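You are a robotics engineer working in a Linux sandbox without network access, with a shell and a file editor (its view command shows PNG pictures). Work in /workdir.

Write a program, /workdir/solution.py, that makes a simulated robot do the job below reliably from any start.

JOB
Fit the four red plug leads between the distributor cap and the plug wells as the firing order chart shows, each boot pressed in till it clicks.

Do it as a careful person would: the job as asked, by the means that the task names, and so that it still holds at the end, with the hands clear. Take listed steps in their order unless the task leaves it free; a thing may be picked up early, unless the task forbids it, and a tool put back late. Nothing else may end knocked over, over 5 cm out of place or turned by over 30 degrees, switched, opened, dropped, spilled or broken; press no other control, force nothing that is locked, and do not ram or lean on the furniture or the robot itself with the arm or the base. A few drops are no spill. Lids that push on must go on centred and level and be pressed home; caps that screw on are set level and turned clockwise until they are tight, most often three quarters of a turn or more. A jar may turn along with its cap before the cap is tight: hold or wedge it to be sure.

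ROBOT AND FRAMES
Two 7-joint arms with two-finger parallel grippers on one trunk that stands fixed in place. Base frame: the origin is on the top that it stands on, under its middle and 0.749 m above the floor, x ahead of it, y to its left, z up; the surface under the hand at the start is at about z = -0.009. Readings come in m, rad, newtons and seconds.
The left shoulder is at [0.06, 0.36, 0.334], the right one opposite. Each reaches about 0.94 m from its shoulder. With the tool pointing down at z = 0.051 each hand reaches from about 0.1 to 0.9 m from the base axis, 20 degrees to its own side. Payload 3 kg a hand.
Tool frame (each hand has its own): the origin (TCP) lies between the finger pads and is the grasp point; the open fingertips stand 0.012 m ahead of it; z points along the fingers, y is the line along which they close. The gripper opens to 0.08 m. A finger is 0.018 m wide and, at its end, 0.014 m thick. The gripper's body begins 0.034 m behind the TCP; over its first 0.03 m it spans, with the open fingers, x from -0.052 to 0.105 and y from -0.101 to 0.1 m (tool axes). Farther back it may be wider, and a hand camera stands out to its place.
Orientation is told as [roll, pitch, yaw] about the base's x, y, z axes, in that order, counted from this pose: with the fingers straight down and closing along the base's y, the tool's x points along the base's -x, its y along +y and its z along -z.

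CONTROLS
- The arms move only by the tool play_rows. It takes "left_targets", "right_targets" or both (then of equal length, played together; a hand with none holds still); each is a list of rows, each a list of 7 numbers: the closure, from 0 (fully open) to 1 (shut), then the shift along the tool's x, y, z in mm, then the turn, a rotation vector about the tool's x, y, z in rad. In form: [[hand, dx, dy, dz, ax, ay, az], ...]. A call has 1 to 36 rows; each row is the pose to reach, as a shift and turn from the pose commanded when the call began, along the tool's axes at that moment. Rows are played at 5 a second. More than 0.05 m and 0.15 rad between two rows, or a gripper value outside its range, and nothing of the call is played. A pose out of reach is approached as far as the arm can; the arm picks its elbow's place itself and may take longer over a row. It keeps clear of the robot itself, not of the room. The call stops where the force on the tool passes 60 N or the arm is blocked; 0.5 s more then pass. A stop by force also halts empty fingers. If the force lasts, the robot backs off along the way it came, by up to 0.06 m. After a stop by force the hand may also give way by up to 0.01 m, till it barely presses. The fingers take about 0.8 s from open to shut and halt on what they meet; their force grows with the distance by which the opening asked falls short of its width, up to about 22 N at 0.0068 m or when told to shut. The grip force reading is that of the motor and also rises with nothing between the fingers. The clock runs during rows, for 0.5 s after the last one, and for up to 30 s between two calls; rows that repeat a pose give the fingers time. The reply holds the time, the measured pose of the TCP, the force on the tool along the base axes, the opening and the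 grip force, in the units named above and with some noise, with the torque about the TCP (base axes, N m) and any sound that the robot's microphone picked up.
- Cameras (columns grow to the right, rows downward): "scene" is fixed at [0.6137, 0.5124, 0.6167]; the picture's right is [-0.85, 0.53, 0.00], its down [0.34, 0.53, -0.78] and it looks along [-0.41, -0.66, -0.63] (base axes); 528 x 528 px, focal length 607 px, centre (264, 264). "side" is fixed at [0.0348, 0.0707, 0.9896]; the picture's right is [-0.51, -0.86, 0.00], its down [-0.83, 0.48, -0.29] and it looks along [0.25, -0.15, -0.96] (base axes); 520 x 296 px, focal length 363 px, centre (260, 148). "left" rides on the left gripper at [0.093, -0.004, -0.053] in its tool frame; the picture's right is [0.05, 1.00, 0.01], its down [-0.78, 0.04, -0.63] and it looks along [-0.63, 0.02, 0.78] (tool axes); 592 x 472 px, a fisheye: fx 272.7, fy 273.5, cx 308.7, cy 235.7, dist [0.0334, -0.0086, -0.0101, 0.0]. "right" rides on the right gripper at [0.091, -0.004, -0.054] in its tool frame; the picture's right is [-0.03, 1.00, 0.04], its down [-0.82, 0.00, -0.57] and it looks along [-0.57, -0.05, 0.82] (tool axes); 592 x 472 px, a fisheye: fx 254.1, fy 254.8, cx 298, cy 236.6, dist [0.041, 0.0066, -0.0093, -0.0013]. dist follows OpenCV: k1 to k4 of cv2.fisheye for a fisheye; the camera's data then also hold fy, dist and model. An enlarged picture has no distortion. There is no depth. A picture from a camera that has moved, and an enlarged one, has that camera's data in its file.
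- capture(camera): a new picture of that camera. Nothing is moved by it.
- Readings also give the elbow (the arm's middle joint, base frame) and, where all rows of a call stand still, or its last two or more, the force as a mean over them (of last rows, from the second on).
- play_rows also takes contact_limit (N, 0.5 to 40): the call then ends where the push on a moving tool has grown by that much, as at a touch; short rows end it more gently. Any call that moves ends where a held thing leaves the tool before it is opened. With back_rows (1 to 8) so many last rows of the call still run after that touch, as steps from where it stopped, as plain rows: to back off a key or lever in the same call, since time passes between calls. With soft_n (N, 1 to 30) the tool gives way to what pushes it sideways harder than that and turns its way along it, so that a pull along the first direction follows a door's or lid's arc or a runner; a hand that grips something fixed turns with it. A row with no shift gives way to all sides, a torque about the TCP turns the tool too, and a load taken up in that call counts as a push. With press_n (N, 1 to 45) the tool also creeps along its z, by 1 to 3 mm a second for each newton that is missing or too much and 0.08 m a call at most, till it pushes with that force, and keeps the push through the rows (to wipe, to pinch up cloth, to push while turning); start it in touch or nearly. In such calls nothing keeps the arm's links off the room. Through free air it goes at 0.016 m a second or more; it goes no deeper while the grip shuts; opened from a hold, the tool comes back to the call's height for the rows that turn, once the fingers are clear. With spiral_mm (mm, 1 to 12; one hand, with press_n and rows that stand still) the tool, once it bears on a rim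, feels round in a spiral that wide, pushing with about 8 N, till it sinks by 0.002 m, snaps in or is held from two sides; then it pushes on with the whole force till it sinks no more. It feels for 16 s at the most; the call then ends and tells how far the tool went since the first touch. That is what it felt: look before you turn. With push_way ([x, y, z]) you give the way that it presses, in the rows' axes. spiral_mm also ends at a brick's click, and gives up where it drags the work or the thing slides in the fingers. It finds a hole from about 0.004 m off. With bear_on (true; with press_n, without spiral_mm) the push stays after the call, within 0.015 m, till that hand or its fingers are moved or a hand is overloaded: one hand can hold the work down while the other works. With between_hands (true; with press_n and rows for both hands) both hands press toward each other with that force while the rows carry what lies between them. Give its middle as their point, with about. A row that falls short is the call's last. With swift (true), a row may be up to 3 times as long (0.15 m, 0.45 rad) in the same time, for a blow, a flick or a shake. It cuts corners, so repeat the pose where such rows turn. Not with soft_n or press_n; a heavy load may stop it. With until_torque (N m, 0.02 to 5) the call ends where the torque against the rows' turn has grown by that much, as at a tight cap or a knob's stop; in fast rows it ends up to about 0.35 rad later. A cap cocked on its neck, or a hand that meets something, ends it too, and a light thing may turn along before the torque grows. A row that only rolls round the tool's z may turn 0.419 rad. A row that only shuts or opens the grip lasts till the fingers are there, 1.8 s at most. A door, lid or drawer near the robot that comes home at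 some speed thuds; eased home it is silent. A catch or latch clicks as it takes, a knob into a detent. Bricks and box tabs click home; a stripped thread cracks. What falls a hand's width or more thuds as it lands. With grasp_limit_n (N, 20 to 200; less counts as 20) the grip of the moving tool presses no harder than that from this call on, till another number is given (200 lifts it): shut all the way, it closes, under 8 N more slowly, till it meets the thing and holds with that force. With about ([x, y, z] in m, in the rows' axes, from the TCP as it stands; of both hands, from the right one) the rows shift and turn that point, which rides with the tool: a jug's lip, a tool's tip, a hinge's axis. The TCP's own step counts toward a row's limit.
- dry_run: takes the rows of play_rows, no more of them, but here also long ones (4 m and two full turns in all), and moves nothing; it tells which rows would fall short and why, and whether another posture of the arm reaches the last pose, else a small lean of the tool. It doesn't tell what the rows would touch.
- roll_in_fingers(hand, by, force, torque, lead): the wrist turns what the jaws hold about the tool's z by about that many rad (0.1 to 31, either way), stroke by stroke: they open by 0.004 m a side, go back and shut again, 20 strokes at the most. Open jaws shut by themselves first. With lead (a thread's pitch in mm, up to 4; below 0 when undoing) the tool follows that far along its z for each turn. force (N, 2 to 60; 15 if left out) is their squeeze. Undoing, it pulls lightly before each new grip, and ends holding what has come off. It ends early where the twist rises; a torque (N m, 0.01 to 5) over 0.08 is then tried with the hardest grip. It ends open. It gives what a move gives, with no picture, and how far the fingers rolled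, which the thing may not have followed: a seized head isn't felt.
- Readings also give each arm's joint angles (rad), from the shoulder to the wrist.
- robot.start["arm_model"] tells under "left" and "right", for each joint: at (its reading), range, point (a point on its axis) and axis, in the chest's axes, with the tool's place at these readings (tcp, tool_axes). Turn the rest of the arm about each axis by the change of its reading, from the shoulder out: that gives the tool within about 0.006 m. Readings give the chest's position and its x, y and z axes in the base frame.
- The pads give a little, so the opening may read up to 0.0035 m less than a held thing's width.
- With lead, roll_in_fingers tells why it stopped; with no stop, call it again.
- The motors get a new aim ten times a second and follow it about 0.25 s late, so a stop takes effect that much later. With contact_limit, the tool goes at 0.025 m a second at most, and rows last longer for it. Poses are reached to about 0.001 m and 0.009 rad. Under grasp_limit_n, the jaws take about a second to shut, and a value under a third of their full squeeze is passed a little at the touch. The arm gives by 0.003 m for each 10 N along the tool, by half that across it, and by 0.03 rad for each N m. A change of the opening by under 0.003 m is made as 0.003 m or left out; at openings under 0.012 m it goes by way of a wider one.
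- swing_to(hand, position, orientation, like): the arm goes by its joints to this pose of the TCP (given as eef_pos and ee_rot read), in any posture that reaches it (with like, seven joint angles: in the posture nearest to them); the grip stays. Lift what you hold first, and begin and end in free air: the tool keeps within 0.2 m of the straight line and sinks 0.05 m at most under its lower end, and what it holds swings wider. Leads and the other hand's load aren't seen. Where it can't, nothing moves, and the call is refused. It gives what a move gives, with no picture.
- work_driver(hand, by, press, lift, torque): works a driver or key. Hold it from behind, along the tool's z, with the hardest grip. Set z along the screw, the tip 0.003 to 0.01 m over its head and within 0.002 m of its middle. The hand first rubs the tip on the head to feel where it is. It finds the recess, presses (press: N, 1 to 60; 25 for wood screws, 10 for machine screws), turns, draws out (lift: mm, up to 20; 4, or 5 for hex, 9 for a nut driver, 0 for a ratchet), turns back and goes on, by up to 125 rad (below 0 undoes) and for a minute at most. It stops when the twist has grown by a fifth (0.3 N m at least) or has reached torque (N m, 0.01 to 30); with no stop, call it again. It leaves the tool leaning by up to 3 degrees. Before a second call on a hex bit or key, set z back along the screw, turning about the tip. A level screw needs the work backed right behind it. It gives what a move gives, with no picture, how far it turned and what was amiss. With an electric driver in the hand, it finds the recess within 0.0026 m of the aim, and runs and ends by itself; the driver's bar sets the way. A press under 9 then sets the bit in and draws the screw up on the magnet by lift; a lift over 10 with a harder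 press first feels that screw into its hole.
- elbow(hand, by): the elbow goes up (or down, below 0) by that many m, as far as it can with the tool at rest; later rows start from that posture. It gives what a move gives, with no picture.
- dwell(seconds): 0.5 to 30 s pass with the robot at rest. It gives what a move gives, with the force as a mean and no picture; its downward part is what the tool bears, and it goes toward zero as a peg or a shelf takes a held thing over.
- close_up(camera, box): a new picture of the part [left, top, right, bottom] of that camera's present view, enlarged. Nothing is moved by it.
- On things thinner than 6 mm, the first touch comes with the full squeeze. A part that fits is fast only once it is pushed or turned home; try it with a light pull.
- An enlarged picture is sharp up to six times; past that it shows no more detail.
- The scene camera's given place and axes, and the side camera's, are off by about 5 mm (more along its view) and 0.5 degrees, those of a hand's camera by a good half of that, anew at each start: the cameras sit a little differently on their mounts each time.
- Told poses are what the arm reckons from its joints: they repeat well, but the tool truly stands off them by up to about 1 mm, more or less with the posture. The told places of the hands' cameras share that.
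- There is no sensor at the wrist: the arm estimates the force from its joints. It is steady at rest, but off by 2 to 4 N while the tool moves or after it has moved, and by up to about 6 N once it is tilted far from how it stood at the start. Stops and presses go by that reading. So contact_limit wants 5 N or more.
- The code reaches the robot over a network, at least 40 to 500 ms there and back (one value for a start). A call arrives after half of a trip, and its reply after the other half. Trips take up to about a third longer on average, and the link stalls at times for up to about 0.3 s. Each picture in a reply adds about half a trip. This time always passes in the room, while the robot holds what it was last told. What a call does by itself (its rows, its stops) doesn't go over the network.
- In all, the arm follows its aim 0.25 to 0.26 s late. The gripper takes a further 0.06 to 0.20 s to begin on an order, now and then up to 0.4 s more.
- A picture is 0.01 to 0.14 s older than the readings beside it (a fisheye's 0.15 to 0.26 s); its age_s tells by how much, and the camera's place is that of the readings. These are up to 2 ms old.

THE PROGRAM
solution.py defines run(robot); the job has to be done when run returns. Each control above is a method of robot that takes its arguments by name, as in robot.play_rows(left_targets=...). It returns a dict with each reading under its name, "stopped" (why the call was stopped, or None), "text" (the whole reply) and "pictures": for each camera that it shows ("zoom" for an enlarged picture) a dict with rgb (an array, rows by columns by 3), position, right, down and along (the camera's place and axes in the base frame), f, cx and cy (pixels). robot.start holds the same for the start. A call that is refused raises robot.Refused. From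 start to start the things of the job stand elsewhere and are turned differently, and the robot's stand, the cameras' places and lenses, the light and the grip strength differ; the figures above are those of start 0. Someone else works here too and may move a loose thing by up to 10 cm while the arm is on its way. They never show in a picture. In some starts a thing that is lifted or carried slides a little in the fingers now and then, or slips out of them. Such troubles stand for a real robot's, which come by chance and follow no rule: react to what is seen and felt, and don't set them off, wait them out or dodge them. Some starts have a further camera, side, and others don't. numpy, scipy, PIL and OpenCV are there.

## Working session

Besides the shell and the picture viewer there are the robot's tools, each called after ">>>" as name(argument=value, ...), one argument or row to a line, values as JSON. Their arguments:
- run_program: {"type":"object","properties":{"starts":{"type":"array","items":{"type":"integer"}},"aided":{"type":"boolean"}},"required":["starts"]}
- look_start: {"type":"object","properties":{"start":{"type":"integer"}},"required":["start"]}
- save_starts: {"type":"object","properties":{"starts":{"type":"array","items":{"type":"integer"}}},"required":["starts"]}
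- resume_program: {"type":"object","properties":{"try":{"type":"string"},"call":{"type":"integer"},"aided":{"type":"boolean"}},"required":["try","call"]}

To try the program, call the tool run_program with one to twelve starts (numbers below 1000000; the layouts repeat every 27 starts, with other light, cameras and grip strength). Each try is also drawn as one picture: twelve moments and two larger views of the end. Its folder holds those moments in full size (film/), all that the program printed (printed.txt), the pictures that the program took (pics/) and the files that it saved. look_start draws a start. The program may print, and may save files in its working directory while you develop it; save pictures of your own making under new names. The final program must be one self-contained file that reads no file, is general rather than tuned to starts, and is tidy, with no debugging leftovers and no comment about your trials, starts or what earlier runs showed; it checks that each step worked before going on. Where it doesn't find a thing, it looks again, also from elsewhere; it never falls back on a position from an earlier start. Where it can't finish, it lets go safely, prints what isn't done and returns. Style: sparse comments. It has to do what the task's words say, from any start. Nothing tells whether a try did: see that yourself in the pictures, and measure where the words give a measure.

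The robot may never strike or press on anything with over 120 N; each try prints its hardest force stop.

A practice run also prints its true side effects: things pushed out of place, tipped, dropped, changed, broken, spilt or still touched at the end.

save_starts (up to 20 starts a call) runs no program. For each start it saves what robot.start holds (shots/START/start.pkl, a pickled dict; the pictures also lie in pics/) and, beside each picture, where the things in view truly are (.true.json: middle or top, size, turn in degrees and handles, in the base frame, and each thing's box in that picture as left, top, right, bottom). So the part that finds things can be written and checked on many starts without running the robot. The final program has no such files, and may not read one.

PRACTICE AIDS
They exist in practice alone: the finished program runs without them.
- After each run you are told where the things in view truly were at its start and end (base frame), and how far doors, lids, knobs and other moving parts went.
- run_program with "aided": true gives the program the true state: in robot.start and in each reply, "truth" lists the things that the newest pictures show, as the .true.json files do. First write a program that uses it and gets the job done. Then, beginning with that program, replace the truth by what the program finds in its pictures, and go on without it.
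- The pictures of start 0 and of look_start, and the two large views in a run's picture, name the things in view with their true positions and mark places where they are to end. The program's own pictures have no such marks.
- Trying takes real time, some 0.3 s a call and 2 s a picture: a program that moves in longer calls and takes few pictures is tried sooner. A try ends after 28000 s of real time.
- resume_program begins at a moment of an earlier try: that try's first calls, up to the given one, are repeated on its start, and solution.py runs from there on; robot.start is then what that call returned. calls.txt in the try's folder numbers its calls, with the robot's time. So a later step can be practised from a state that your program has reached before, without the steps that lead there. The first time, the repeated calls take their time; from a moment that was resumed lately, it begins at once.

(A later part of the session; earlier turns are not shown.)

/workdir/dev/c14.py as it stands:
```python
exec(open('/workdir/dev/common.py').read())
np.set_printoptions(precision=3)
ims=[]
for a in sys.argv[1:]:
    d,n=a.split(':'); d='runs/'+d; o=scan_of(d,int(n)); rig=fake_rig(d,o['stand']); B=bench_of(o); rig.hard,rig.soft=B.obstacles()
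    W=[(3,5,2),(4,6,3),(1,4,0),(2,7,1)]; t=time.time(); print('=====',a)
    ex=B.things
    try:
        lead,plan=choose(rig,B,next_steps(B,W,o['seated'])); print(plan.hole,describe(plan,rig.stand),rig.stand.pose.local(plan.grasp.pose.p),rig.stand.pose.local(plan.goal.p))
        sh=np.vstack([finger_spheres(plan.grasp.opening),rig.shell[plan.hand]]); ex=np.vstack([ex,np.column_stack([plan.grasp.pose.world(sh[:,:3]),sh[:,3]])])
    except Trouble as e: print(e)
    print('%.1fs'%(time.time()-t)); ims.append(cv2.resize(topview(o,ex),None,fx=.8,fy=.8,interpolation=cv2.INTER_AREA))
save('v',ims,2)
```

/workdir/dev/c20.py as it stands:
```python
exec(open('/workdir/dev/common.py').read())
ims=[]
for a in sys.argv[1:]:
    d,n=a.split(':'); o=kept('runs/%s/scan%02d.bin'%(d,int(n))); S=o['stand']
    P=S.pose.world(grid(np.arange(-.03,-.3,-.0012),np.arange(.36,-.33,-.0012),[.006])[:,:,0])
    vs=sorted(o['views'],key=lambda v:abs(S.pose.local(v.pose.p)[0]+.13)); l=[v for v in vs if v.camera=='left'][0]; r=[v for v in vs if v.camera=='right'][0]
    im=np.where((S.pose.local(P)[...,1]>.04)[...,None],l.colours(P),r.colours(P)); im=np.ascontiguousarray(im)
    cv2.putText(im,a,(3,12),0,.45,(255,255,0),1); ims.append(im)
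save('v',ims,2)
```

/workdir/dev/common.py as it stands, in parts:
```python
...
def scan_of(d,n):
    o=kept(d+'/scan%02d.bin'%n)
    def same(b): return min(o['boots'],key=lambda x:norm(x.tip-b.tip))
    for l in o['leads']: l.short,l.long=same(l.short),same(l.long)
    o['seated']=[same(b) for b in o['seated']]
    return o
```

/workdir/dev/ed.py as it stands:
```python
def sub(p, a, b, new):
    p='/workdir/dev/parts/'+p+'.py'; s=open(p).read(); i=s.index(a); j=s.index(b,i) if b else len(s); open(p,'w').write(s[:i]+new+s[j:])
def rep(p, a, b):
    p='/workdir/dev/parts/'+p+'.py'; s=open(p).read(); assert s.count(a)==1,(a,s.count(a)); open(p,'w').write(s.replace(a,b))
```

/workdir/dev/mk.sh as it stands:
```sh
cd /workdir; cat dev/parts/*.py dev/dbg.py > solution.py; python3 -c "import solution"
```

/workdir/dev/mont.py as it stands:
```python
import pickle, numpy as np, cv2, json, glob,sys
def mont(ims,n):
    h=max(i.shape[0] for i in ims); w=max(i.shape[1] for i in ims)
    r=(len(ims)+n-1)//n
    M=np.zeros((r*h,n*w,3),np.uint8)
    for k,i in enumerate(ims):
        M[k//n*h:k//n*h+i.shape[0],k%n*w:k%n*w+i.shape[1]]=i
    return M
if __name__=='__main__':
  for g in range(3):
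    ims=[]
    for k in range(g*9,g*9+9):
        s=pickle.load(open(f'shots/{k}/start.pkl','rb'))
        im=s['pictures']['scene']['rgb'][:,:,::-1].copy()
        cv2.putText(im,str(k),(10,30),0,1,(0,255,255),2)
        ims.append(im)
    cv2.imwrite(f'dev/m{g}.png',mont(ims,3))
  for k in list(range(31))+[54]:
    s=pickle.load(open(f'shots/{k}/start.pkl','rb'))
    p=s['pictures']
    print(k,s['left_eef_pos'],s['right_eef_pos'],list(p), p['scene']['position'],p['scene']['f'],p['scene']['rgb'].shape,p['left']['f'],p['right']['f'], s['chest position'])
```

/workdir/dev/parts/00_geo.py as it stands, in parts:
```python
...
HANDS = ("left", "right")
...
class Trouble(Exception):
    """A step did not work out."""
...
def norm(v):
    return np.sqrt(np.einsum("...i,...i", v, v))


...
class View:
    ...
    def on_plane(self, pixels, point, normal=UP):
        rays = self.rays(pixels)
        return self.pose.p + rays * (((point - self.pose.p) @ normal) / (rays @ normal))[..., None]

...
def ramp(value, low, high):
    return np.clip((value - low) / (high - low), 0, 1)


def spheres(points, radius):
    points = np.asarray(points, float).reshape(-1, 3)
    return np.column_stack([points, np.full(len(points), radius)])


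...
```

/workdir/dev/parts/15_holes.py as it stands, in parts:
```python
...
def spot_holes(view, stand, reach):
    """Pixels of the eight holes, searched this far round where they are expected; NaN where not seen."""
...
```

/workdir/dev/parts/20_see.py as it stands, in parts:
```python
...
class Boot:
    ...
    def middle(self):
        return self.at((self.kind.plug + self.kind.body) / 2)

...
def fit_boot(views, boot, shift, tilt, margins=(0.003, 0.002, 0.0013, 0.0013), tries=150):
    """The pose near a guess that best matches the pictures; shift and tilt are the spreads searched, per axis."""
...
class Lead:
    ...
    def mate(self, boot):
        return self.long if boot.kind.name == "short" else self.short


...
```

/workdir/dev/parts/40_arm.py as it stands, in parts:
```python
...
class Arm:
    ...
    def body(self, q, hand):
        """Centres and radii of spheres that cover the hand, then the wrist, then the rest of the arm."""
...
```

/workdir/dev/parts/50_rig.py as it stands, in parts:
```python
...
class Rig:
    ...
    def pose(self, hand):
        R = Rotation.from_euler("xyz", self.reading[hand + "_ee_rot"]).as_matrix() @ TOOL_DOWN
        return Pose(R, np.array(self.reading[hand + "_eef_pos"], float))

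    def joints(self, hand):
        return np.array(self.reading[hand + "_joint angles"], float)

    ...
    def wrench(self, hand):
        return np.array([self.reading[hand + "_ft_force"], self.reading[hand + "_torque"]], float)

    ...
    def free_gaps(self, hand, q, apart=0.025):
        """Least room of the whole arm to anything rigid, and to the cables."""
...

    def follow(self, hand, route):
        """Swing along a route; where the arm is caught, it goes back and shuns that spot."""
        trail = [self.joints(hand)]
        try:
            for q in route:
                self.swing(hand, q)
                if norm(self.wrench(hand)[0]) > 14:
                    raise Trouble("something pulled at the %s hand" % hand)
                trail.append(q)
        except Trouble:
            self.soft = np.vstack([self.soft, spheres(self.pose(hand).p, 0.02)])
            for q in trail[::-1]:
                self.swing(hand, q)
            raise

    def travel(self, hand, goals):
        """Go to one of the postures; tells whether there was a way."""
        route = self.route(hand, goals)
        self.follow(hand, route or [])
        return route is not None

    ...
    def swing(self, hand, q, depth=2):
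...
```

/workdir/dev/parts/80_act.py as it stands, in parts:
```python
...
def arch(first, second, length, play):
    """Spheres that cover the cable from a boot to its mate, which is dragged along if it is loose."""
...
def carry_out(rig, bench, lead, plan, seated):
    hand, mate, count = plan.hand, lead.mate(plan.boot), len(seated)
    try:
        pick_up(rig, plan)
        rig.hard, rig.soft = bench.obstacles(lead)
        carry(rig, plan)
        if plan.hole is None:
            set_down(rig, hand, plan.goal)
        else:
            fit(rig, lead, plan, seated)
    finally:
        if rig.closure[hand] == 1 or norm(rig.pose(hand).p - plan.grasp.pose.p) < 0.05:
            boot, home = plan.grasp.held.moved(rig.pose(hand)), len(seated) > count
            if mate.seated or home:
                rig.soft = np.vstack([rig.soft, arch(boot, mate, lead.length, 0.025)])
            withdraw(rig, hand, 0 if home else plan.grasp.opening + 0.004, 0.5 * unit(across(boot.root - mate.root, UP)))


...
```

View /workdir/dev/v.png

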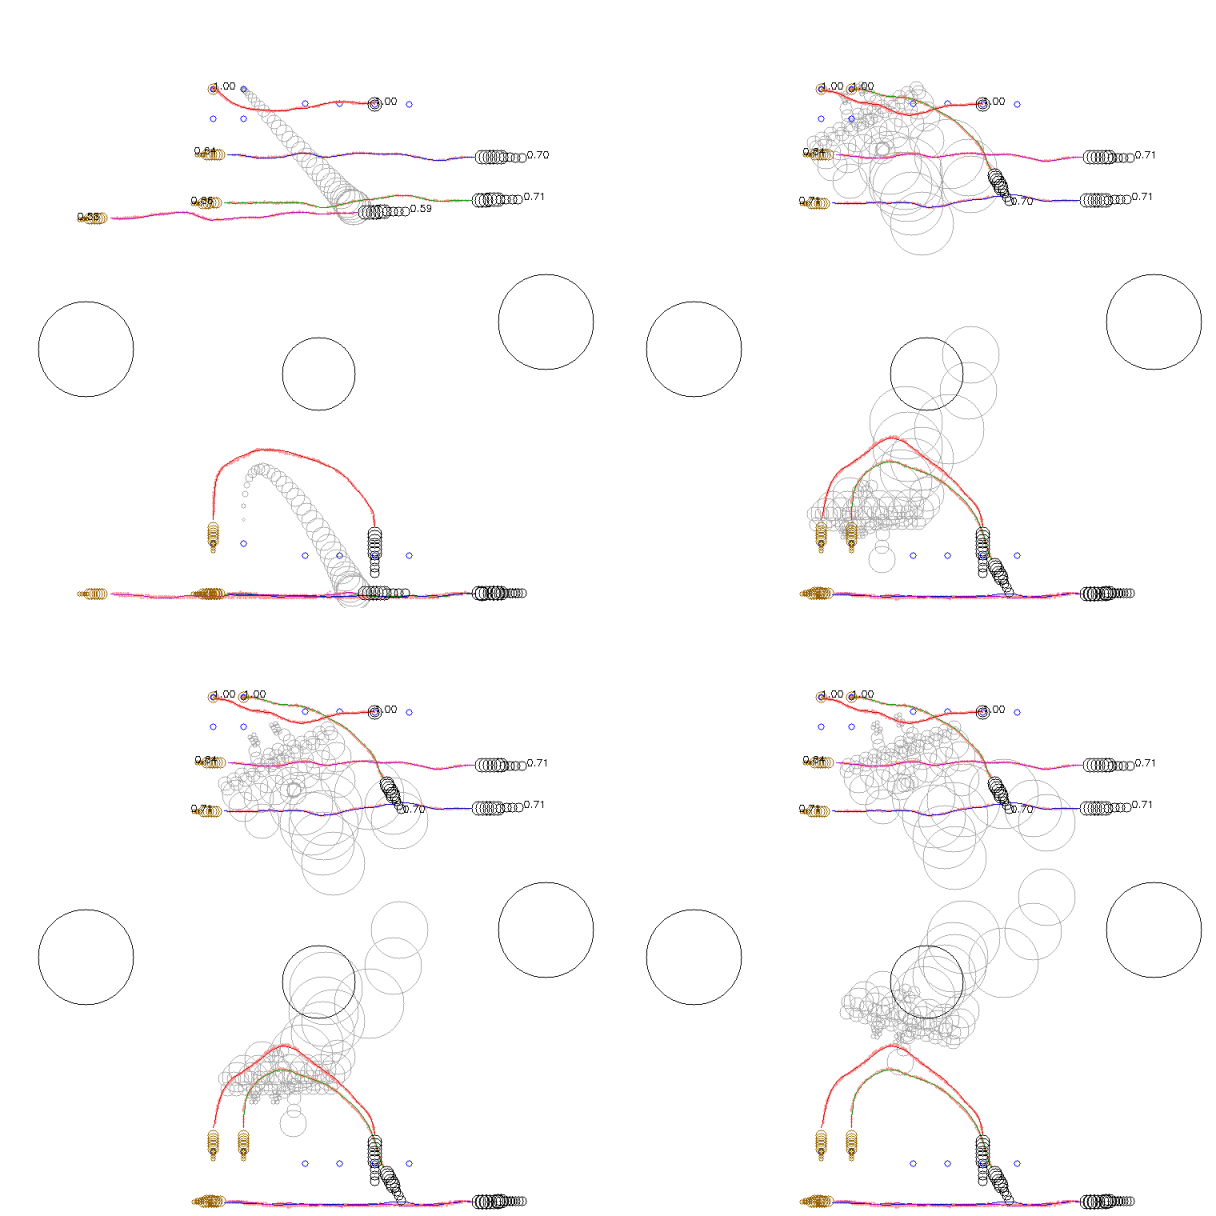

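```bash
cd /workdir && cat > /tmp/e.py <<'EOF'
exec(open('dev/ed.py').read())
sub('50_rig','    def follow(self','    def travel(','''    def hops(self, hand, start, end):
        """Postures that cut a swing into short pieces wherever it comes near a cable."""
        q = np.linspace(start, end, int(np.abs(end - start).max() / 0.015) + 2)
        centres = self.arms[hand].body(q, self.shell[hand][:26])[0][:, :26]
        way = np.cumsum(norm(np.diff(centres, axis=0)).max(axis=1) * (self.free_gaps(hand, q[1:])[:, 1] < 0.035))
        return [*q[1:-2][np.diff(np.ceil(way[:-1] / 0.03)) > 0], end]

    def follow(self, hand, route):
        """Swing along a route; where the arm is caught, it goes back and shuns that spot."""
        trail = [self.joints(hand)]
        try:
            for end in route:
                for q in self.hops(hand, trail[-1], end):
                    self.swing(hand, q)
                    if norm(self.wrench(hand)[0]) > 12:
                        raise Trouble("something pulled at the %s hand" % hand)
                trail.append(end)
        except Trouble:
            self.soft = np.vstack([self.soft, spheres(self.pose(hand).p, 0.02)])
            for q in trail[::-1]:
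                self.swing(hand, q)
            raise

''')
rep('80_act','''            if mate.seated or home:
                rig.soft = np.vstack([rig.soft, arch(boot, mate, lead.length, 0.025)])
''','''            if mate.seated and home:
                rig.soft = np.vstack([rig.soft, arch(boot, mate, lead.length, 0.01)])
            rig.soft[:, 3] += 0.03 * ramp(rig.soft[:, 2] - rig.stand.table, 0.12, 0.22)
''')
EOF
python3 /tmp/e.py; sh dev/mk.sh; python3 dev/c20.py 017_start26:0 017_start26:1 017_start26:2 017_start26:3 017_start26:4 017_start26:6 017_start23:0 017_start23:1;  python3 dev/c14.py 017_start26:0 017_start26:1 017_start26:2 2>&1 | grep -v "^  [ps]" | cut -c1-150 | grep -v " 25.0$" ; python3 dev/c20.py 017_start26:0 017_start26:1 017_start26:2 017_start26:3 017_start26:4 017_start26:6 017_start23:0 017_start23:1
```

```text
===== 017_start26:0
   place [-0.08   0.24   0.008] short 0.0 2.8
   place [-0.08   0.36   0.008] short 2.5 2.9
   place [-0.08   0.24   0.008] short 0.0 2.8
   place [-0.08   0.36   0.008] short 0.0 3.2
   place [-0.12   0.39   0.008] short 0.4 3.6
   place [-0.26  -0.15   0.008] long 1.0 4.7
   place [-0.26   0.12   0.008] short 0.0 6.0
   place [-0.24  -0.15   0.008] long 0.1 4.3
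   place [-0.08   0.24   0.008] short 3.1 3.3
   place [-0.26  -0.15   0.008] long 0.0 4.6
   place [-0.08   0.24   0.008] short 0.4 2.9
   place [-0.08   0.27   0.008] short 0.4 2.7
None r c4.5 g0.5 sl90 ro0 sk0 az89 [-0.104  0.196  0.013] [-0.08   0.24   0.017]
61.5s
===== 017_start26:1
   place [-0.08   0.36   0.008] short 0.0 2.9
   place [-0.26  -0.15   0.008] long 2.5 4.5
   place [-0.08   0.36   0.008] short 0.0 2.9
   place [-0.08   0.36   0.008] short 0.0 3.4
   place [-0.22  -0.15   0.008] long 0.5 4.1
   place [-0.12   0.39   0.008] short 0.6 3.7
   place [-0.26  -0.15   0.008] long 0.0 4.8
   place [-0.08   0.36   0.008] short 1.6 3.3
   place [-0.08   0.27   0.008] short 2.3 4.4
None r c4.4 g0.3 sl90 ro0 sk0 az91 [-0.08   0.246  0.013] [-0.08   0.36   0.017]
46.1s
===== 017_start26:2
   place [-0.1    0.39   0.008] short 0.0 3.7
   place [-0.26  -0.15   0.008] long 1.4 4.6
   place [-0.12   0.39   0.008] short 0.3 3.8
   place [-0.26  -0.15   0.008] long 0.0 4.7
   place [-0.08   0.39   0.008] short 0.5 3.8
   place [-0.14   0.39   0.008] short 0.8 4.4
   place [-0.26  -0.15   0.008] long 0.0 4.5
   place [-0.26   0.12   0.008] short 0.0 5.6
   place [-0.24  -0.15   0.008] long 0.4 4.5
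   place [-0.26  -0.15   0.008] long 0.0 4.6
   place [-0.08   0.27   0.008] short 1.1 3.3
   place [-0.08   0.39   0.008] short 3.7 3.9
None r c6.7 g0.5 sl70 ro0 sk0 az95 [-0.081  0.355  0.015] [-0.12   0.39   0.018]
49.7s
```

View /workdir/dev/v.png

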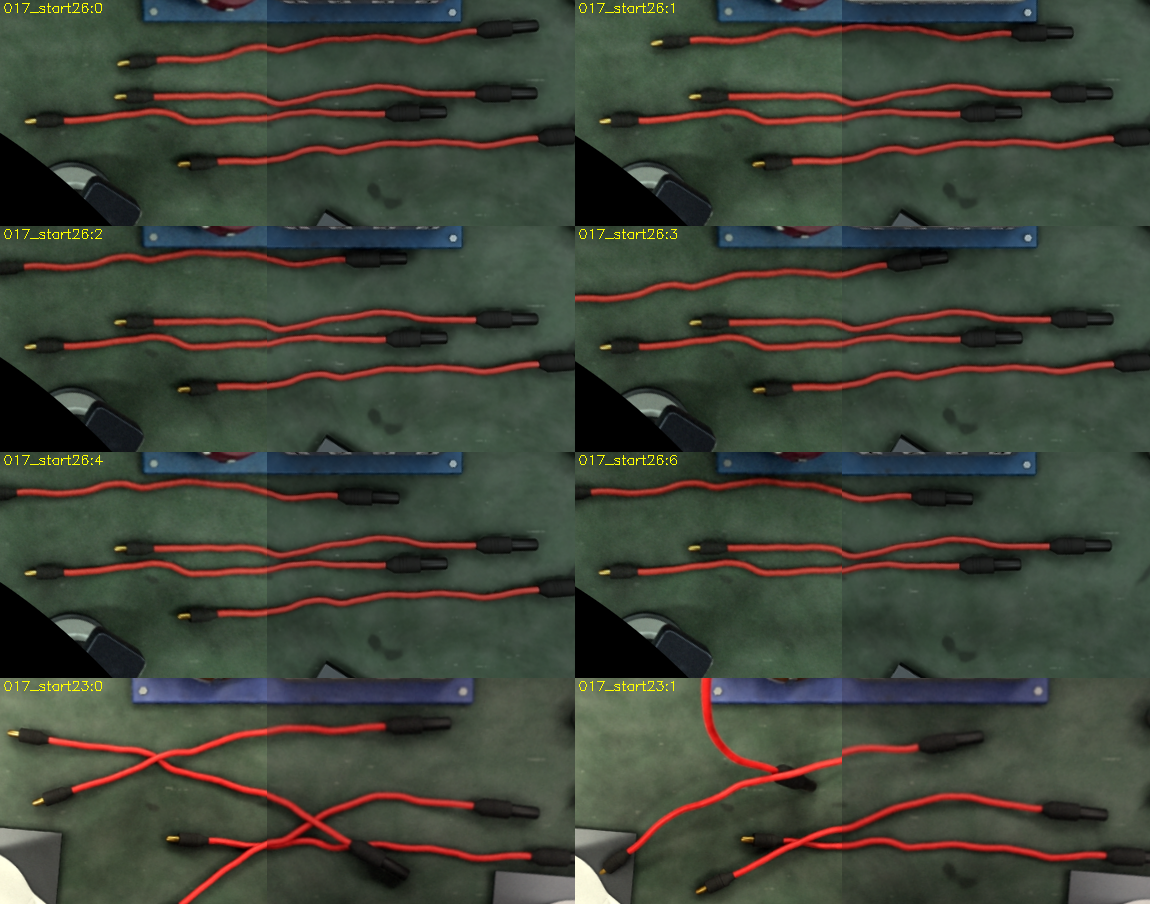

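```bash
cd /workdir && grep -E "^  plan" runs/017_start26/dbg.txt | head -8 | cut -c1-120; python3 - <<'EOF'
exec(open('/workdir/dev/common.py').read())
np.set_printoptions(precision=1)
for d in sorted(glob.glob('runs/017*')+glob.glob('runs/014*')):
    o=scan_of(d,0); S=o['stand']
    print(d[5:],'%.2f table %.4f'%(S.scale,S.table),np.array([1000*(b.middle[2]-S.table-b.kind.radius) for b in sorted(o['boots'],key=lambda b:b.middle[1])]),np.array([100*b.way[2] for b in o['boots'] if b.kind.name=='short']))
EOF
```

```text
  plan left short [ 0.1749  0.0434 -0.0059] grasps 0 seats []
  plan right short [ 0.1749  0.0434 -0.0059] grasps 0 seats []
  plan left short [ 0.0576  0.1012 -0.0059] grasps 0 seats []
  plan right short [ 0.0576  0.1012 -0.0059] grasps 0 seats []
  plan left short [ 0.1111 -0.0821 -0.0061] grasps 0 seats []
  plan right short [ 0.1111 -0.0821 -0.0061] grasps 0 seats []
  plan left short [ 0.1396  0.025  -0.0038] grasps 0 seats []
  plan right short [ 0.1396  0.025  -0.0038] grasps 0 seats []
014_start1 1.00 table -0.0040 [-2.8 -2.8 -2.5 -1.3 -0.3 -1.3  0.6 -0.7] [-1.2  0.2 -0.1  0.2]
014_start10 1.02 table -0.0061 [ 0.8  1.4  1.3  1.8  0.1 -0.8 -1.  -1.2] [7.7 4.5 0.9 3.7]
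014_start21 1.09 table -0.0032 [-1.3 -0.1  0.9  0.3 -0.6  0.1 -0.1 -0. ] [-0.9 -0.8  0.4  2.8]
014_start22 1.04 table -0.0095 [-1.4 -1.1 -1.6 -1.9 -0.7 -1.6 -1.3 -2.5] [0.9 2.7 1.3 2.2]
017_start17 1.06 table -0.0032 [-1.4 -0.7 -0.2 -0.3 -0.7 -0.7 -1.5 -0.7] [1.8 1.5 0.8 4.6]
017_start18 1.10 table -0.0006 [-0.8 -0.   0.1 -0.5 -1.4 -1.4 -1.4  0.5] [2.5 5.  6.5 2.2]
017_start19 1.01 table -0.0097 [-0.8 -1.  -0.7 -0.4 -1.2 -1.9 -1.8 -2.4] [ 0.5  1.7 -1.   0.9]
017_start20 1.13 table -0.0079 [-1.5 -1.8 -1.2 -1.3 -1.2 -0.8 -2.3 -0.8] [1.8 6.  1.6 4.6]
017_start23 1.08 table -0.0087 [-1.6 -0.9 -1.4  6.6 -0.8 -0.5 -1.5 -0.9] [-4.1  4.7  4.8  2.1]
017_start24 1.11 table -0.0084 [-2.6 -2.2 -0.8  0.2 -0.3 -1.3 -1.4 -1.7] [6.1 3.8 1.7 1.7]
017_start25 1.10 table -0.0102 [-0.3  0.3  1.3 -0.4 -0.8 -0.2  0.4 -0.9] [-0.5 -5.8 -4.9 -1.7]
017_start26 1.01 table -0.0098 [-3.7 -3.3 -4.4 -4.8 -4.9 -3.  -5.2 -4.7] [5.1 3.1 3.1 4.6]
```

```bash
cd /workdir && sed -n 30,70p dev/parts/15_holes.py; python3 - <<'EOF'
exec(open('/workdir/dev/common.py').read())
np.set_printoptions(precision=1)
for d in ('runs/017_start26','runs/017_start19'):
    o=scan_of(d,0); S=o['stand']
    for h in HANDS:
        vs=[v for v in o['views'] if v.camera==h]
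        bs=[fit_boot(vs,b,.002,.03) for b in o['boots']]
        print(h,np.median([1000*(a.middle-b.middle) for a,b in zip(bs,o['boots'])],axis=0),np.mean([b.score for b in bs]),np.mean([b.score for b in o['boots']]))
        for v in vs:
            px=spot_holes(v,S,.01); print('  ',v.pose.p*100,np.nanmedian([1000*(v.on_plane(p,hh)-hh) for p,hh in zip(px,S.holes)],axis=0))
EOF
```

```text
        loose = ndimage.maximum_filter(score, slack) + 0.2 * score
        together = sum(loose[i - n:i + n + 1, j - n:j + n + 1] for i, j in cells)
        cells += np.array(np.unravel_index(together.argmax(), together.shape)) - n
        for k, (i, j) in enumerate(cells):
            patch = score[i - slack:i + slack + 1, j - slack:j + slack + 1]
            if patch.max() > 0.55:
                peak = np.array(ndimage.center_of_mass(np.maximum(patch - 0.75 * patch.max(), 0)))
                place = np.append(low[:2] + (peak + [i, j] - slack) * cell, level)
                pixels[first + k] = view.project(stand.pose.world(place))
    pixels[~view.shows(np.nan_to_num(pixels), 25)] = np.nan
    return pixels


def adjust(views, spots, stand):
    """The holes' places and the errors of the hand cameras' mounts that best explain the pictures."""
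    spread = np.concatenate([np.full(24, 0.05), np.tile([0.006, 0.006, 0.006, 0.003, 0.003, 0.005], 2),
                             np.tile([0.0008] * 3 + [0.0004] * 3, len(views))])
    seen = np.isfinite(np.array(spots)[..., 0])

    def unpack(x):
        x = x * spread
        errors = [Pose(R, p) for R, p in zip(turn(x[24:].reshape(-1, 6)[:, :3]), x[24:].reshape(-1, 6)[:, 3:])]
        return stand.holes + x[:24].reshape(8, 3), dict(zip(HANDS, errors)), errors[2:]

    def misfit(x):
        holes, trim, sags = unpack(x)
        moved = [view.pose.world(view.pose.then(trim[view.camera]).then(sag).local(holes))
                 for view, sag in zip(views, sags)]
        return np.nan_to_num([(v.project(p) - pixels) / v.f / 0.0008 for v, p, pixels in zip(views, moved, spots)])

    x, weight = np.zeros(len(spread)), np.ones(seen.shape)
    for _ in range(4):
        x = least_squares(lambda x: np.append(misfit(x) * weight[..., None], x), x).x
        weight = 1 / np.hypot(1, norm(misfit(x)) / 2)
    dbg(np.where(seen, norm(misfit(x)), np.nan).round(1), (x * spread)[24:36], np.abs(x[36:]).max())
    if np.sum(seen & (weight > 0.5), axis=0).min() < 3:
        raise Trouble("the holes were not seen well enough")
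    holes, trim, _ = unpack(x)
    return Stand.around(holes), trim
left [1.4 0.4 1.7] 0.6563308 0.6596115
   [17.3 13.2 46.1] [ 1.  -0.6 -0. ]
   [33.  12.2 45.3] [ 1.4  1.9 -0. ]
   [47.4 13.2 46.1] [ 1.3  1.2 -0. ]
right [-0.4  0.2  2.1] 0.6804737 0.6596115
   [ 20.8 -22.3  45.6] [-0.9 -3.1 -0. ]
   [ 36.8 -21.4  46.2] [-0.4 -1.  -0. ]
   [ 52.6 -21.9  46.1] [-0.2 -0.2 -0. ]
left [0.5 0.2 0.2] 0.68360996 0.67537135
   [17.3 27.8 46. ] [ 0.3 -0.8  0. ]
   [33.  26.7 45.4] [0.5 1.9 0. ]
   [47.5 27.8 46.1] [ 0.1  1.4 -0. ]
right [-0.4 -0.4  0.6] 0.66465575 0.67537135
   [20.8 -7.7 45.7] [-1.7 -0.3 -0. ]
   [36.9 -6.7 46.2] [-0.3 -0.4 -0. ]
   [52.5 -7.3 46.1] [-1.9 -0.8  0. ]
```

```bash
cd /workdir && ls dev dev/parts runs && wc -l dev/parts/* solution.py && cat dev/mk.sh dev/ed.py dev/dbg.py
```

```text
dev:
a1.py
a2.py
a3.py
a4.py
b1.py
b10.py
b11.py
b12.py
b2.py
b3.py
b4.py
b5.py
b6.py
b7.py
b8.py
b9.py
c1.py
c10.py
c11.py
c12.py
c13.py
c14.py
c15.py
c16.py
c17.py
c18.py
c19.py
c2.py
c20.py
c21.py
c22.py
c23.py
c3.py
c4.py
c5.py
c6.py
c7.py
c8.py
c9.py
common.py
dbg.py
e1.py
e2.py
e3.py
e4.py
e5.py
ed.py
lib0.py
m0.png
m1.png
m2.png
mk.sh
mm.py
mont.py
ov.py
parts
pic.py
sum.py
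sum.sh
tr.py
v.png
v2.png
xp_head.py

dev/parts:
00_geo.py
10_stand.py
15_holes.py
17_chart.py
20_see.py
40_arm.py
45_room.py
50_rig.py
60_survey.py
70_plan.py
80_act.py

runs:
003_start0
004_start0
005_start0
006_start0
007_start0
007_start1
007_start10
007_start13
007_start15
007_start16
007_start2
007_start21
007_start22
007_start23
007_start26
007_start9
008_start0
008_start16
009_start0
009_start1
009_start10
009_start13
009_start15
009_start16
009_start2
009_start21
009_start22
009_start26
009_start3
009_start9
010_start0
010_start21
010_start9
011_start0
011_start21
011_start3
011_start9
012_start0
012_start1
012_start10
012_start16
012_start21
012_start22
012_start3
012_start9
013_start108
013_start110
013_start112
013_start113
013_start114
013_start115
013_start116
013_start119
013_start120
013_start121
013_start122
013_start123
014_start1
014_start10
014_start21
014_start22
015_start1
016_start1
017_start17
017_start18
017_start19
017_start20
017_start23
017_start24
017_start25
017_start26
   160 dev/parts/00_geo.py
    60 dev/parts/10_stand.py
    68 dev/parts/15_holes.py
    72 dev/parts/17_chart.py
   381 dev/parts/20_see.py
    91 dev/parts/40_arm.py
    41 dev/parts/45_room.py
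   319 dev/parts/50_rig.py
   144 dev/parts/60_survey.py
   277 dev/parts/70_plan.py
   289 dev/parts/80_act.py
  1951 solution.py
  3853 total
cd /workdir; cat dev/parts/*.py dev/dbg.py > solution.py; python3 -c "import solution"
def sub(p, a, b, new):
    p='/workdir/dev/parts/'+p+'.py'; s=open(p).read(); i=s.index(a); j=s.index(b,i) if b else len(s); open(p,'w').write(s[:i]+new+s[j:])
def rep(p, a, b):
    p='/workdir/dev/parts/'+p+'.py'; s=open(p).read(); assert s.count(a)==1,(a,s.count(a)); open(p,'w').write(s.replace(a,b))


# ================= DEV ONLY
import pickle as _pk, time as _time, traceback as _tb, zlib as _zl
np.set_printoptions(precision=4, suppress=True, linewidth=200)
_LOG = []
def dbg(*a):
    open("dbg.txt", "a").write(" ".join(str(x) for x in a) + "\n")
class _Rec:
    def __init__(s, r):
        s._r = r; s.start = r.start; s.Refused = r.Refused; s.calls = []
    def __getattr__(s, name):
        def f(**kw):
            try: out = getattr(s._r, name)(**kw)
            except s._r.Refused as e:
                s.calls.append((name, kw, str(e))); dbg("#%d" % len(s.calls), name, "REFUSED", e); raise
            s.calls.append((name, kw, out if len(s.calls) < 2 else {k: v for k, v in out.items() if k != "pictures"}))
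            h = kw.get("hand") or ("left" if "left_targets" in kw else "right")
            if "time_s" in out and name in ("play_rows", "swing_to"):
                ex = [x for x in out["text"].split("\n") if not x.startswith(("left_", "right_", "chest", "time_s", "left joints", "right joints"))]
                e = ""
                if "like" in kw: e = "dq %.2f" % np.abs(np.array(kw["like"]) - out[h + "_joint angles"]).max()
                dbg("#%d" % len(s.calls), name, h, out["time_s"], out[h + "_eef_pos"], "F", out[h + "_ft_force"], "w", out[h + "_width"], "q", np.round(out[h + "_joint angles"], 2), e, *ex)
            else: dbg("#%d" % len(s.calls), name, kw.get("camera", ""), kw.get("box", ""))
            return out
        return f
_run = run
def run(robot):
    r = _Rec(robot); t = _time.process_time()
    try: _run(r)
    except Exception:
        dbg(_tb.format_exc()); print("CRASH", _tb.format_exc()[-300:])
    import resource
    dbg("cpu", round(_time.process_time() - t), "rssMB", resource.getrusage(0).ru_maxrss // 1000)
    for i in range(0, len(r.calls), 40):
        open("rec%02d.bin" % (i // 40), "wb").write(_zl.compress(_pk.dumps((r.start if i == 0 else None, r.calls[i:i + 40])), 1))
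def _plain(o):
    if isinstance(o, dict): return {k: _plain(v) for k, v in o.items()}
    if isinstance(o, (list, tuple)): return [_plain(v) for v in o]
    if type(o).__name__ in ("View", "Pose", "Stand", "Boot", "Lead", "Kind"):
        d = {k: _plain(v) for k, v in vars(o).items() if k not in ("maps", "ridges", "soft")}
        if "rgb" in d: d["rgb"] = np.clip(d["rgb"] + .5, 0, 255).astype(np.uint8)
        return dict(d, _cls=type(o).__name__)
    return o
def keep(name, o):
    open(name + ".bin", "wb").write(_zl.compress(_pk.dumps(_plain(o)), 1))
def describe(p,S):
    g=p.grasp; y=g.pose.R[:,1]; h=S.pose.R.T@heading_of(p.goal)
    return '%s c%.1f g%.1f sl%d ro%d sk%d az%d'%(p.hand[0],p.cost,g.cost,round(np.degrees(np.arccos(g.held.way[2]))),round(np.degrees(np.arcsin(y[2]))),round(np.degrees(np.arcsin(y@p.boot.way))),round(np.degrees(np.arctan2(h[1],h[0]))))
```

```bash
cd /workdir && cat dev/parts/00_geo* dev/parts/10_stand* dev/parts/15_holes*
```

```text
"""Fit four plug leads between the distributor cap and the plug wells, as the chart shows."""
import itertools
from contextlib import contextmanager
from dataclasses import dataclass, replace

import cv2
import numpy as np
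from scipy import ndimage
from scipy.optimize import least_squares, linear_sum_assignment
from scipy.spatial import cKDTree
from scipy.spatial.transform import Rotation

HANDS = ("left", "right")
UP = np.array([0.0, 0.0, 1.0])
TOOL_DOWN = np.diag([-1.0, 1.0, -1.0])


class Trouble(Exception):
    """A step did not work out."""


def other_hand(hand):
    return HANDS[hand == "left"]


# ---------------------------------------------------------------- geometry

def norm(v):
    return np.sqrt(np.einsum("...i,...i", v, v))


def unit(v):
    v = np.asarray(v, float)
    return v / np.maximum(norm(v), 1e-12)[..., None]


def turn(vector):
    return Rotation.from_rotvec(vector).as_matrix()


def turn_of(matrix):
    return Rotation.from_matrix(matrix).as_rotvec()


def across(v, axis):
    return v - np.sum(v * axis, axis=-1)[..., None] * axis


def frame(z, x):
    z = unit(z)
    x = unit(across(np.asarray(x, float), z))
    return np.stack([x, np.cross(z, x), z], axis=-1)


def grid(*axes):
    return np.stack(np.meshgrid(*axes, indexing="ij"), axis=-1)


@dataclass
class Pose:
    R: np.ndarray
    p: np.ndarray

    def world(self, points):
        return points @ self.R.T + self.p

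    def local(self, points):
        return (points - self.p) @ self.R

    def shifted(self, by):
        return Pose(self.R, self.p + by)

    def then(self, other):
        return Pose(self.R @ other.R, self.world(other.p))

    def inverse(self):
        return Pose(self.R.T, -self.p @ self.R)

    def line_to(self, goal, step, angle):
        spin = turn_of(self.R.T @ goal.R)
        n = max(1, int(np.ceil(max(norm(goal.p - self.p) / step, norm(spin) / angle))))
        return [Pose(self.R @ turn(spin * k / n), self.p + (goal.p - self.p) * k / n) for k in range(1, n + 1)]


class View:
    """A picture with its camera model; `pose` has the axes right, down and along."""

    def __init__(self, data, camera):
        self.rgb = np.array(data["rgb"], np.float32)
        self.camera = camera
        self.robot, self.maps, self.ridges, self.soft = np.zeros((0, 4)), None, None, {}
        self.f = np.array([data["f"], data.get("fy", data["f"])], float)
        self.c = np.array([data["cx"], data["cy"]], float) - 0.5
        self.dist = np.asarray(data["dist"], float) if data.get("model") == "fisheye" else None
        axes = np.column_stack([data["right"], data["down"], data["along"]])
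        self.pose = Pose(turn(turn_of(axes)), np.asarray(data["position"], float))

    def stretch(self, angle):
        return 1 + sum(k * angle ** (2 * i + 2) for i, k in enumerate(self.dist) if k)

    def project(self, points):
        q = self.pose.local(np.asarray(points, float))
        if self.dist is None:
            scale = 1 / np.maximum(q[..., 2], 1e-4)
        else:
            radius = np.maximum(norm(q[..., :2]), 1e-9)
            angle = np.arctan2(radius, q[..., 2])
            scale = angle * self.stretch(np.minimum(angle, 1.3)) / radius
        return self.c + self.f * q[..., :2] * scale[..., None]

    def rays(self, pixels):
        xy = (np.asarray(pixels, float) - self.c) / self.f
        if self.dist is not None:
            angle = radius = np.maximum(norm(xy), 1e-9)
            for _ in range(8):
                angle = radius / self.stretch(np.minimum(angle, 1.3))
            xy = xy * (np.tan(np.minimum(angle, 1.5)) / radius)[..., None]
        return unit(np.concatenate([xy, np.ones_like(xy[..., :1])], axis=-1)) @ self.pose.R.T

    def on_plane(self, pixels, point, normal=UP):
        rays = self.rays(pixels)
        return self.pose.p + rays * (((point - self.pose.p) @ normal) / (rays @ normal))[..., None]

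    def shows(self, pixels, border=2):
        size = np.array(self.rgb.shape[1::-1])
        inside = (pixels > border) & (pixels < size - 1 - border)
        inside = inside[..., 0] & inside[..., 1]
        if self.dist is not None:
            inside &= norm((pixels - self.c) / self.f) < 1.05
        return inside

    def colours(self, points):
        return sample(self.rgb, self.project(points))


def sample(image, pixels):
    """Bilinear values at any array of pixels; zero outside the picture."""
    flat = np.clip(pixels.reshape(-1, 2), -9, 9000).astype(np.float32)
    rows = np.pad(flat, ((0, -len(flat) % 1024), (0, 0))).reshape(-1, 1024, 2)
    values = cv2.remap(image, rows, None, cv2.INTER_LINEAR)
    return values.reshape((-1,) + image.shape[2:])[:len(flat)].reshape(pixels.shape[:-1] + image.shape[2:])


def blur(image, sigma):
    return cv2.GaussianBlur(np.asarray(image, np.float32), (0, 0), sigma)


def ramp(value, low, high):
    return np.clip((value - low) / (high - low), 0, 1)


def spheres(points, radius):
    points = np.asarray(points, float).reshape(-1, 3)
    return np.column_stack([points, np.full(len(points), radius)])


def sphere_gap(points, balls, far=0.13):
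    """Distance from points to the nearest of some spheres, up to `far`."""
    distance, index = cKDTree(balls[:, :3]).query(points, k=3, distance_upper_bound=far)
    return np.minimum(distance - np.append(balls[:, 3], 0)[index], far).min(axis=-1)


# ---------------------------------------------------------------- the engine stand

def white_of(view):
    """Colour cast of a camera, from the brightest surfaces that it sees."""
    light = view.rgb.sum(axis=2)
    usable = view.rgb.max(axis=2) < 250
    pixels = view.rgb[usable & (light >= np.percentile(light[usable], 85))]
    return np.median(pixels / pixels.mean(axis=1)[:, None], axis=0)


# Proportions of the stand, for a plate of this length; the boots scale with it.
PLATE_LENGTH = 0.383
WELLS = np.array([[0, -0.0015 - 0.048 * k, 0.0615] for k in range(4)])
TOWERS = np.array([[x * 0.0208, 0.1043 + y * 0.0208, 0.0777] for x, y in ((-1, 1), (1, 1), (1, -1), (-1, -1))])


@dataclass
class Stand:
    """`holes` holds the wells, from the cap outward, then the towers, clockwise from above."""
    pose: Pose
    scale: float
    holes: np.ndarray

    @property
    def table(self):
        return self.pose.p[2]

    @property
    def back(self):
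        return self.pose.R[:, 0]

    @classmethod
    def around(cls, holes):
        model = np.vstack([WELLS, TOWERS])
        a, b = (p[:, 0] + 1j * p[:, 1] for p in (model - model.mean(axis=0), holes - holes.mean(axis=0)))
        fit = np.vdot(a, b) / np.vdot(a, a)
        R = turn(UP * np.angle(fit))
        return cls(Pose(R, holes.mean(axis=0) - abs(fit) * R @ model.mean(axis=0)), abs(fit), holes)


def find_stand(views):
    """A first estimate of the stand, from its blue plate."""
    cell = 0.002
    points = grid(np.arange(0.1, 0.75, cell), np.arange(-0.7, 0.7, cell), [0.0])[:, :, 0]
    votes = 0
    for view in views:
        c = view.colours(points)
        votes = votes + ramp((c[..., 2] - c[..., :2].max(axis=-1)) / (c[..., 2] + 10), 0.1, 0.2)
    blue = ndimage.binary_opening(votes > 1.3, iterations=1)
    labels, count = ndimage.label(ndimage.binary_dilation(blue, iterations=8))
    for k in np.argsort(-ndimage.sum(blue, labels, range(1, count + 1)))[:3] + 1:
        corners = cv2.boxPoints(cv2.minAreaRect(points[blue & (labels == k)][:, :2].astype(np.float32))).astype(float)
        short, long = sorted([corners[1] - corners[0], corners[2] - corners[1]], key=norm)
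        if 0.08 < norm(short) < 0.2 and 0.3 < norm(long) < 0.55:
            back = np.append(short * np.sign(short[0]), 0)
            pose, scale = Pose(frame(UP, back), np.append(corners.mean(axis=0), -0.007)), norm(long) / PLATE_LENGTH
            return Stand(pose, scale, pose.world(np.vstack([WELLS, TOWERS]) * scale))
    return None


def ring_mean(image, inner, outer):
    """Mean of a picture over a ring around each cell; radii in cells."""
    reach = np.arange(-int(outer + 1), int(outer + 1) + 1)
    radius = norm(grid(reach, reach))
    kernel = np.clip(outer - radius + 0.5, 0, 1) * np.clip(radius - inner + 0.5, 0, 1)
    return cv2.filter2D(np.asarray(image, np.float32), -1, (kernel / kernel.sum()).astype(np.float32))


def spot_holes(view, stand, reach):
    """Pixels of the eight holes, searched this far round where they are expected; NaN where not seen."""
    cell = 0.0004
    mm = 0.001 * stand.scale / cell
    pixels = np.full((8, 2), np.nan)
    for first in (0, 4):
        expected = stand.pose.local(stand.holes[first:first + 4])
        low, high = expected.min(axis=0) - reach - 0.025, expected.max(axis=0) + reach + 0.025
        level = expected[:, 2].mean()
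        c = view.colours(stand.pose.world(grid(*map(np.arange, low[:2], high[:2], [cell] * 2), [level])[:, :, 0]))
        light = c.max(axis=-1)
        if np.mean(light > 0) < 0.6:
            continue
        bright = np.percentile(light[light > 0], 70)
        dark = 1 - (ramp(light, 0.35 * bright, 0.7 * bright) if first == 0 else ramp(light, 15, 0.6 * bright))
        radius, rim = (13 * mm, 16 * mm) if first == 0 else (3.5 * mm, 6 * mm)
        score = ring_mean(dark, radius - 4 * mm, radius) - ring_mean(dark, radius, rim)
        cells = np.round((expected[:, :2] - low[:2]) / cell).astype(int)
        n, slack = int(reach / cell), int(0.005 / cell)
        loose = ndimage.maximum_filter(score, slack) + 0.2 * score
        together = sum(loose[i - n:i + n + 1, j - n:j + n + 1] for i, j in cells)
        cells += np.array(np.unravel_index(together.argmax(), together.shape)) - n
        for k, (i, j) in enumerate(cells):
            patch = score[i - slack:i + slack + 1, j - slack:j + slack + 1]
            if patch.max() > 0.55:
                peak = np.array(ndimage.center_of_mass(np.maximum(patch - 0.75 * patch.max(), 0)))
                place = np.append(low[:2] + (peak + [i, j] - slack) * cell, level)
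                pixels[first + k] = view.project(stand.pose.world(place))
    pixels[~view.shows(np.nan_to_num(pixels), 25)] = np.nan
    return pixels


def adjust(views, spots, stand):
    """The holes' places and the errors of the hand cameras' mounts that best explain the pictures."""
    spread = np.concatenate([np.full(24, 0.05), np.tile([0.006, 0.006, 0.006, 0.003, 0.003, 0.005], 2),
                             np.tile([0.0008] * 3 + [0.0004] * 3, len(views))])
    seen = np.isfinite(np.array(spots)[..., 0])

    def unpack(x):
        x = x * spread
        errors = [Pose(R, p) for R, p in zip(turn(x[24:].reshape(-1, 6)[:, :3]), x[24:].reshape(-1, 6)[:, 3:])]
        return stand.holes + x[:24].reshape(8, 3), dict(zip(HANDS, errors)), errors[2:]

    def misfit(x):
        holes, trim, sags = unpack(x)
        moved = [view.pose.world(view.pose.then(trim[view.camera]).then(sag).local(holes))
                 for view, sag in zip(views, sags)]
        return np.nan_to_num([(v.project(p) - pixels) / v.f / 0.0008 for v, p, pixels in zip(views, moved, spots)])

    x, weight = np.zeros(len(spread)), np.ones(seen.shape)
    for _ in range(4):
        x = least_squares(lambda x: np.append(misfit(x) * weight[..., None], x), x).x
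        weight = 1 / np.hypot(1, norm(misfit(x)) / 2)
    dbg(np.where(seen, norm(misfit(x)), np.nan).round(1), (x * spread)[24:36], np.abs(x[36:]).max())
    if np.sum(seen & (weight > 0.5), axis=0).min() < 3:
        raise Trouble("the holes were not seen well enough")
    holes, trim, _ = unpack(x)
    return Stand.around(holes), trim
```

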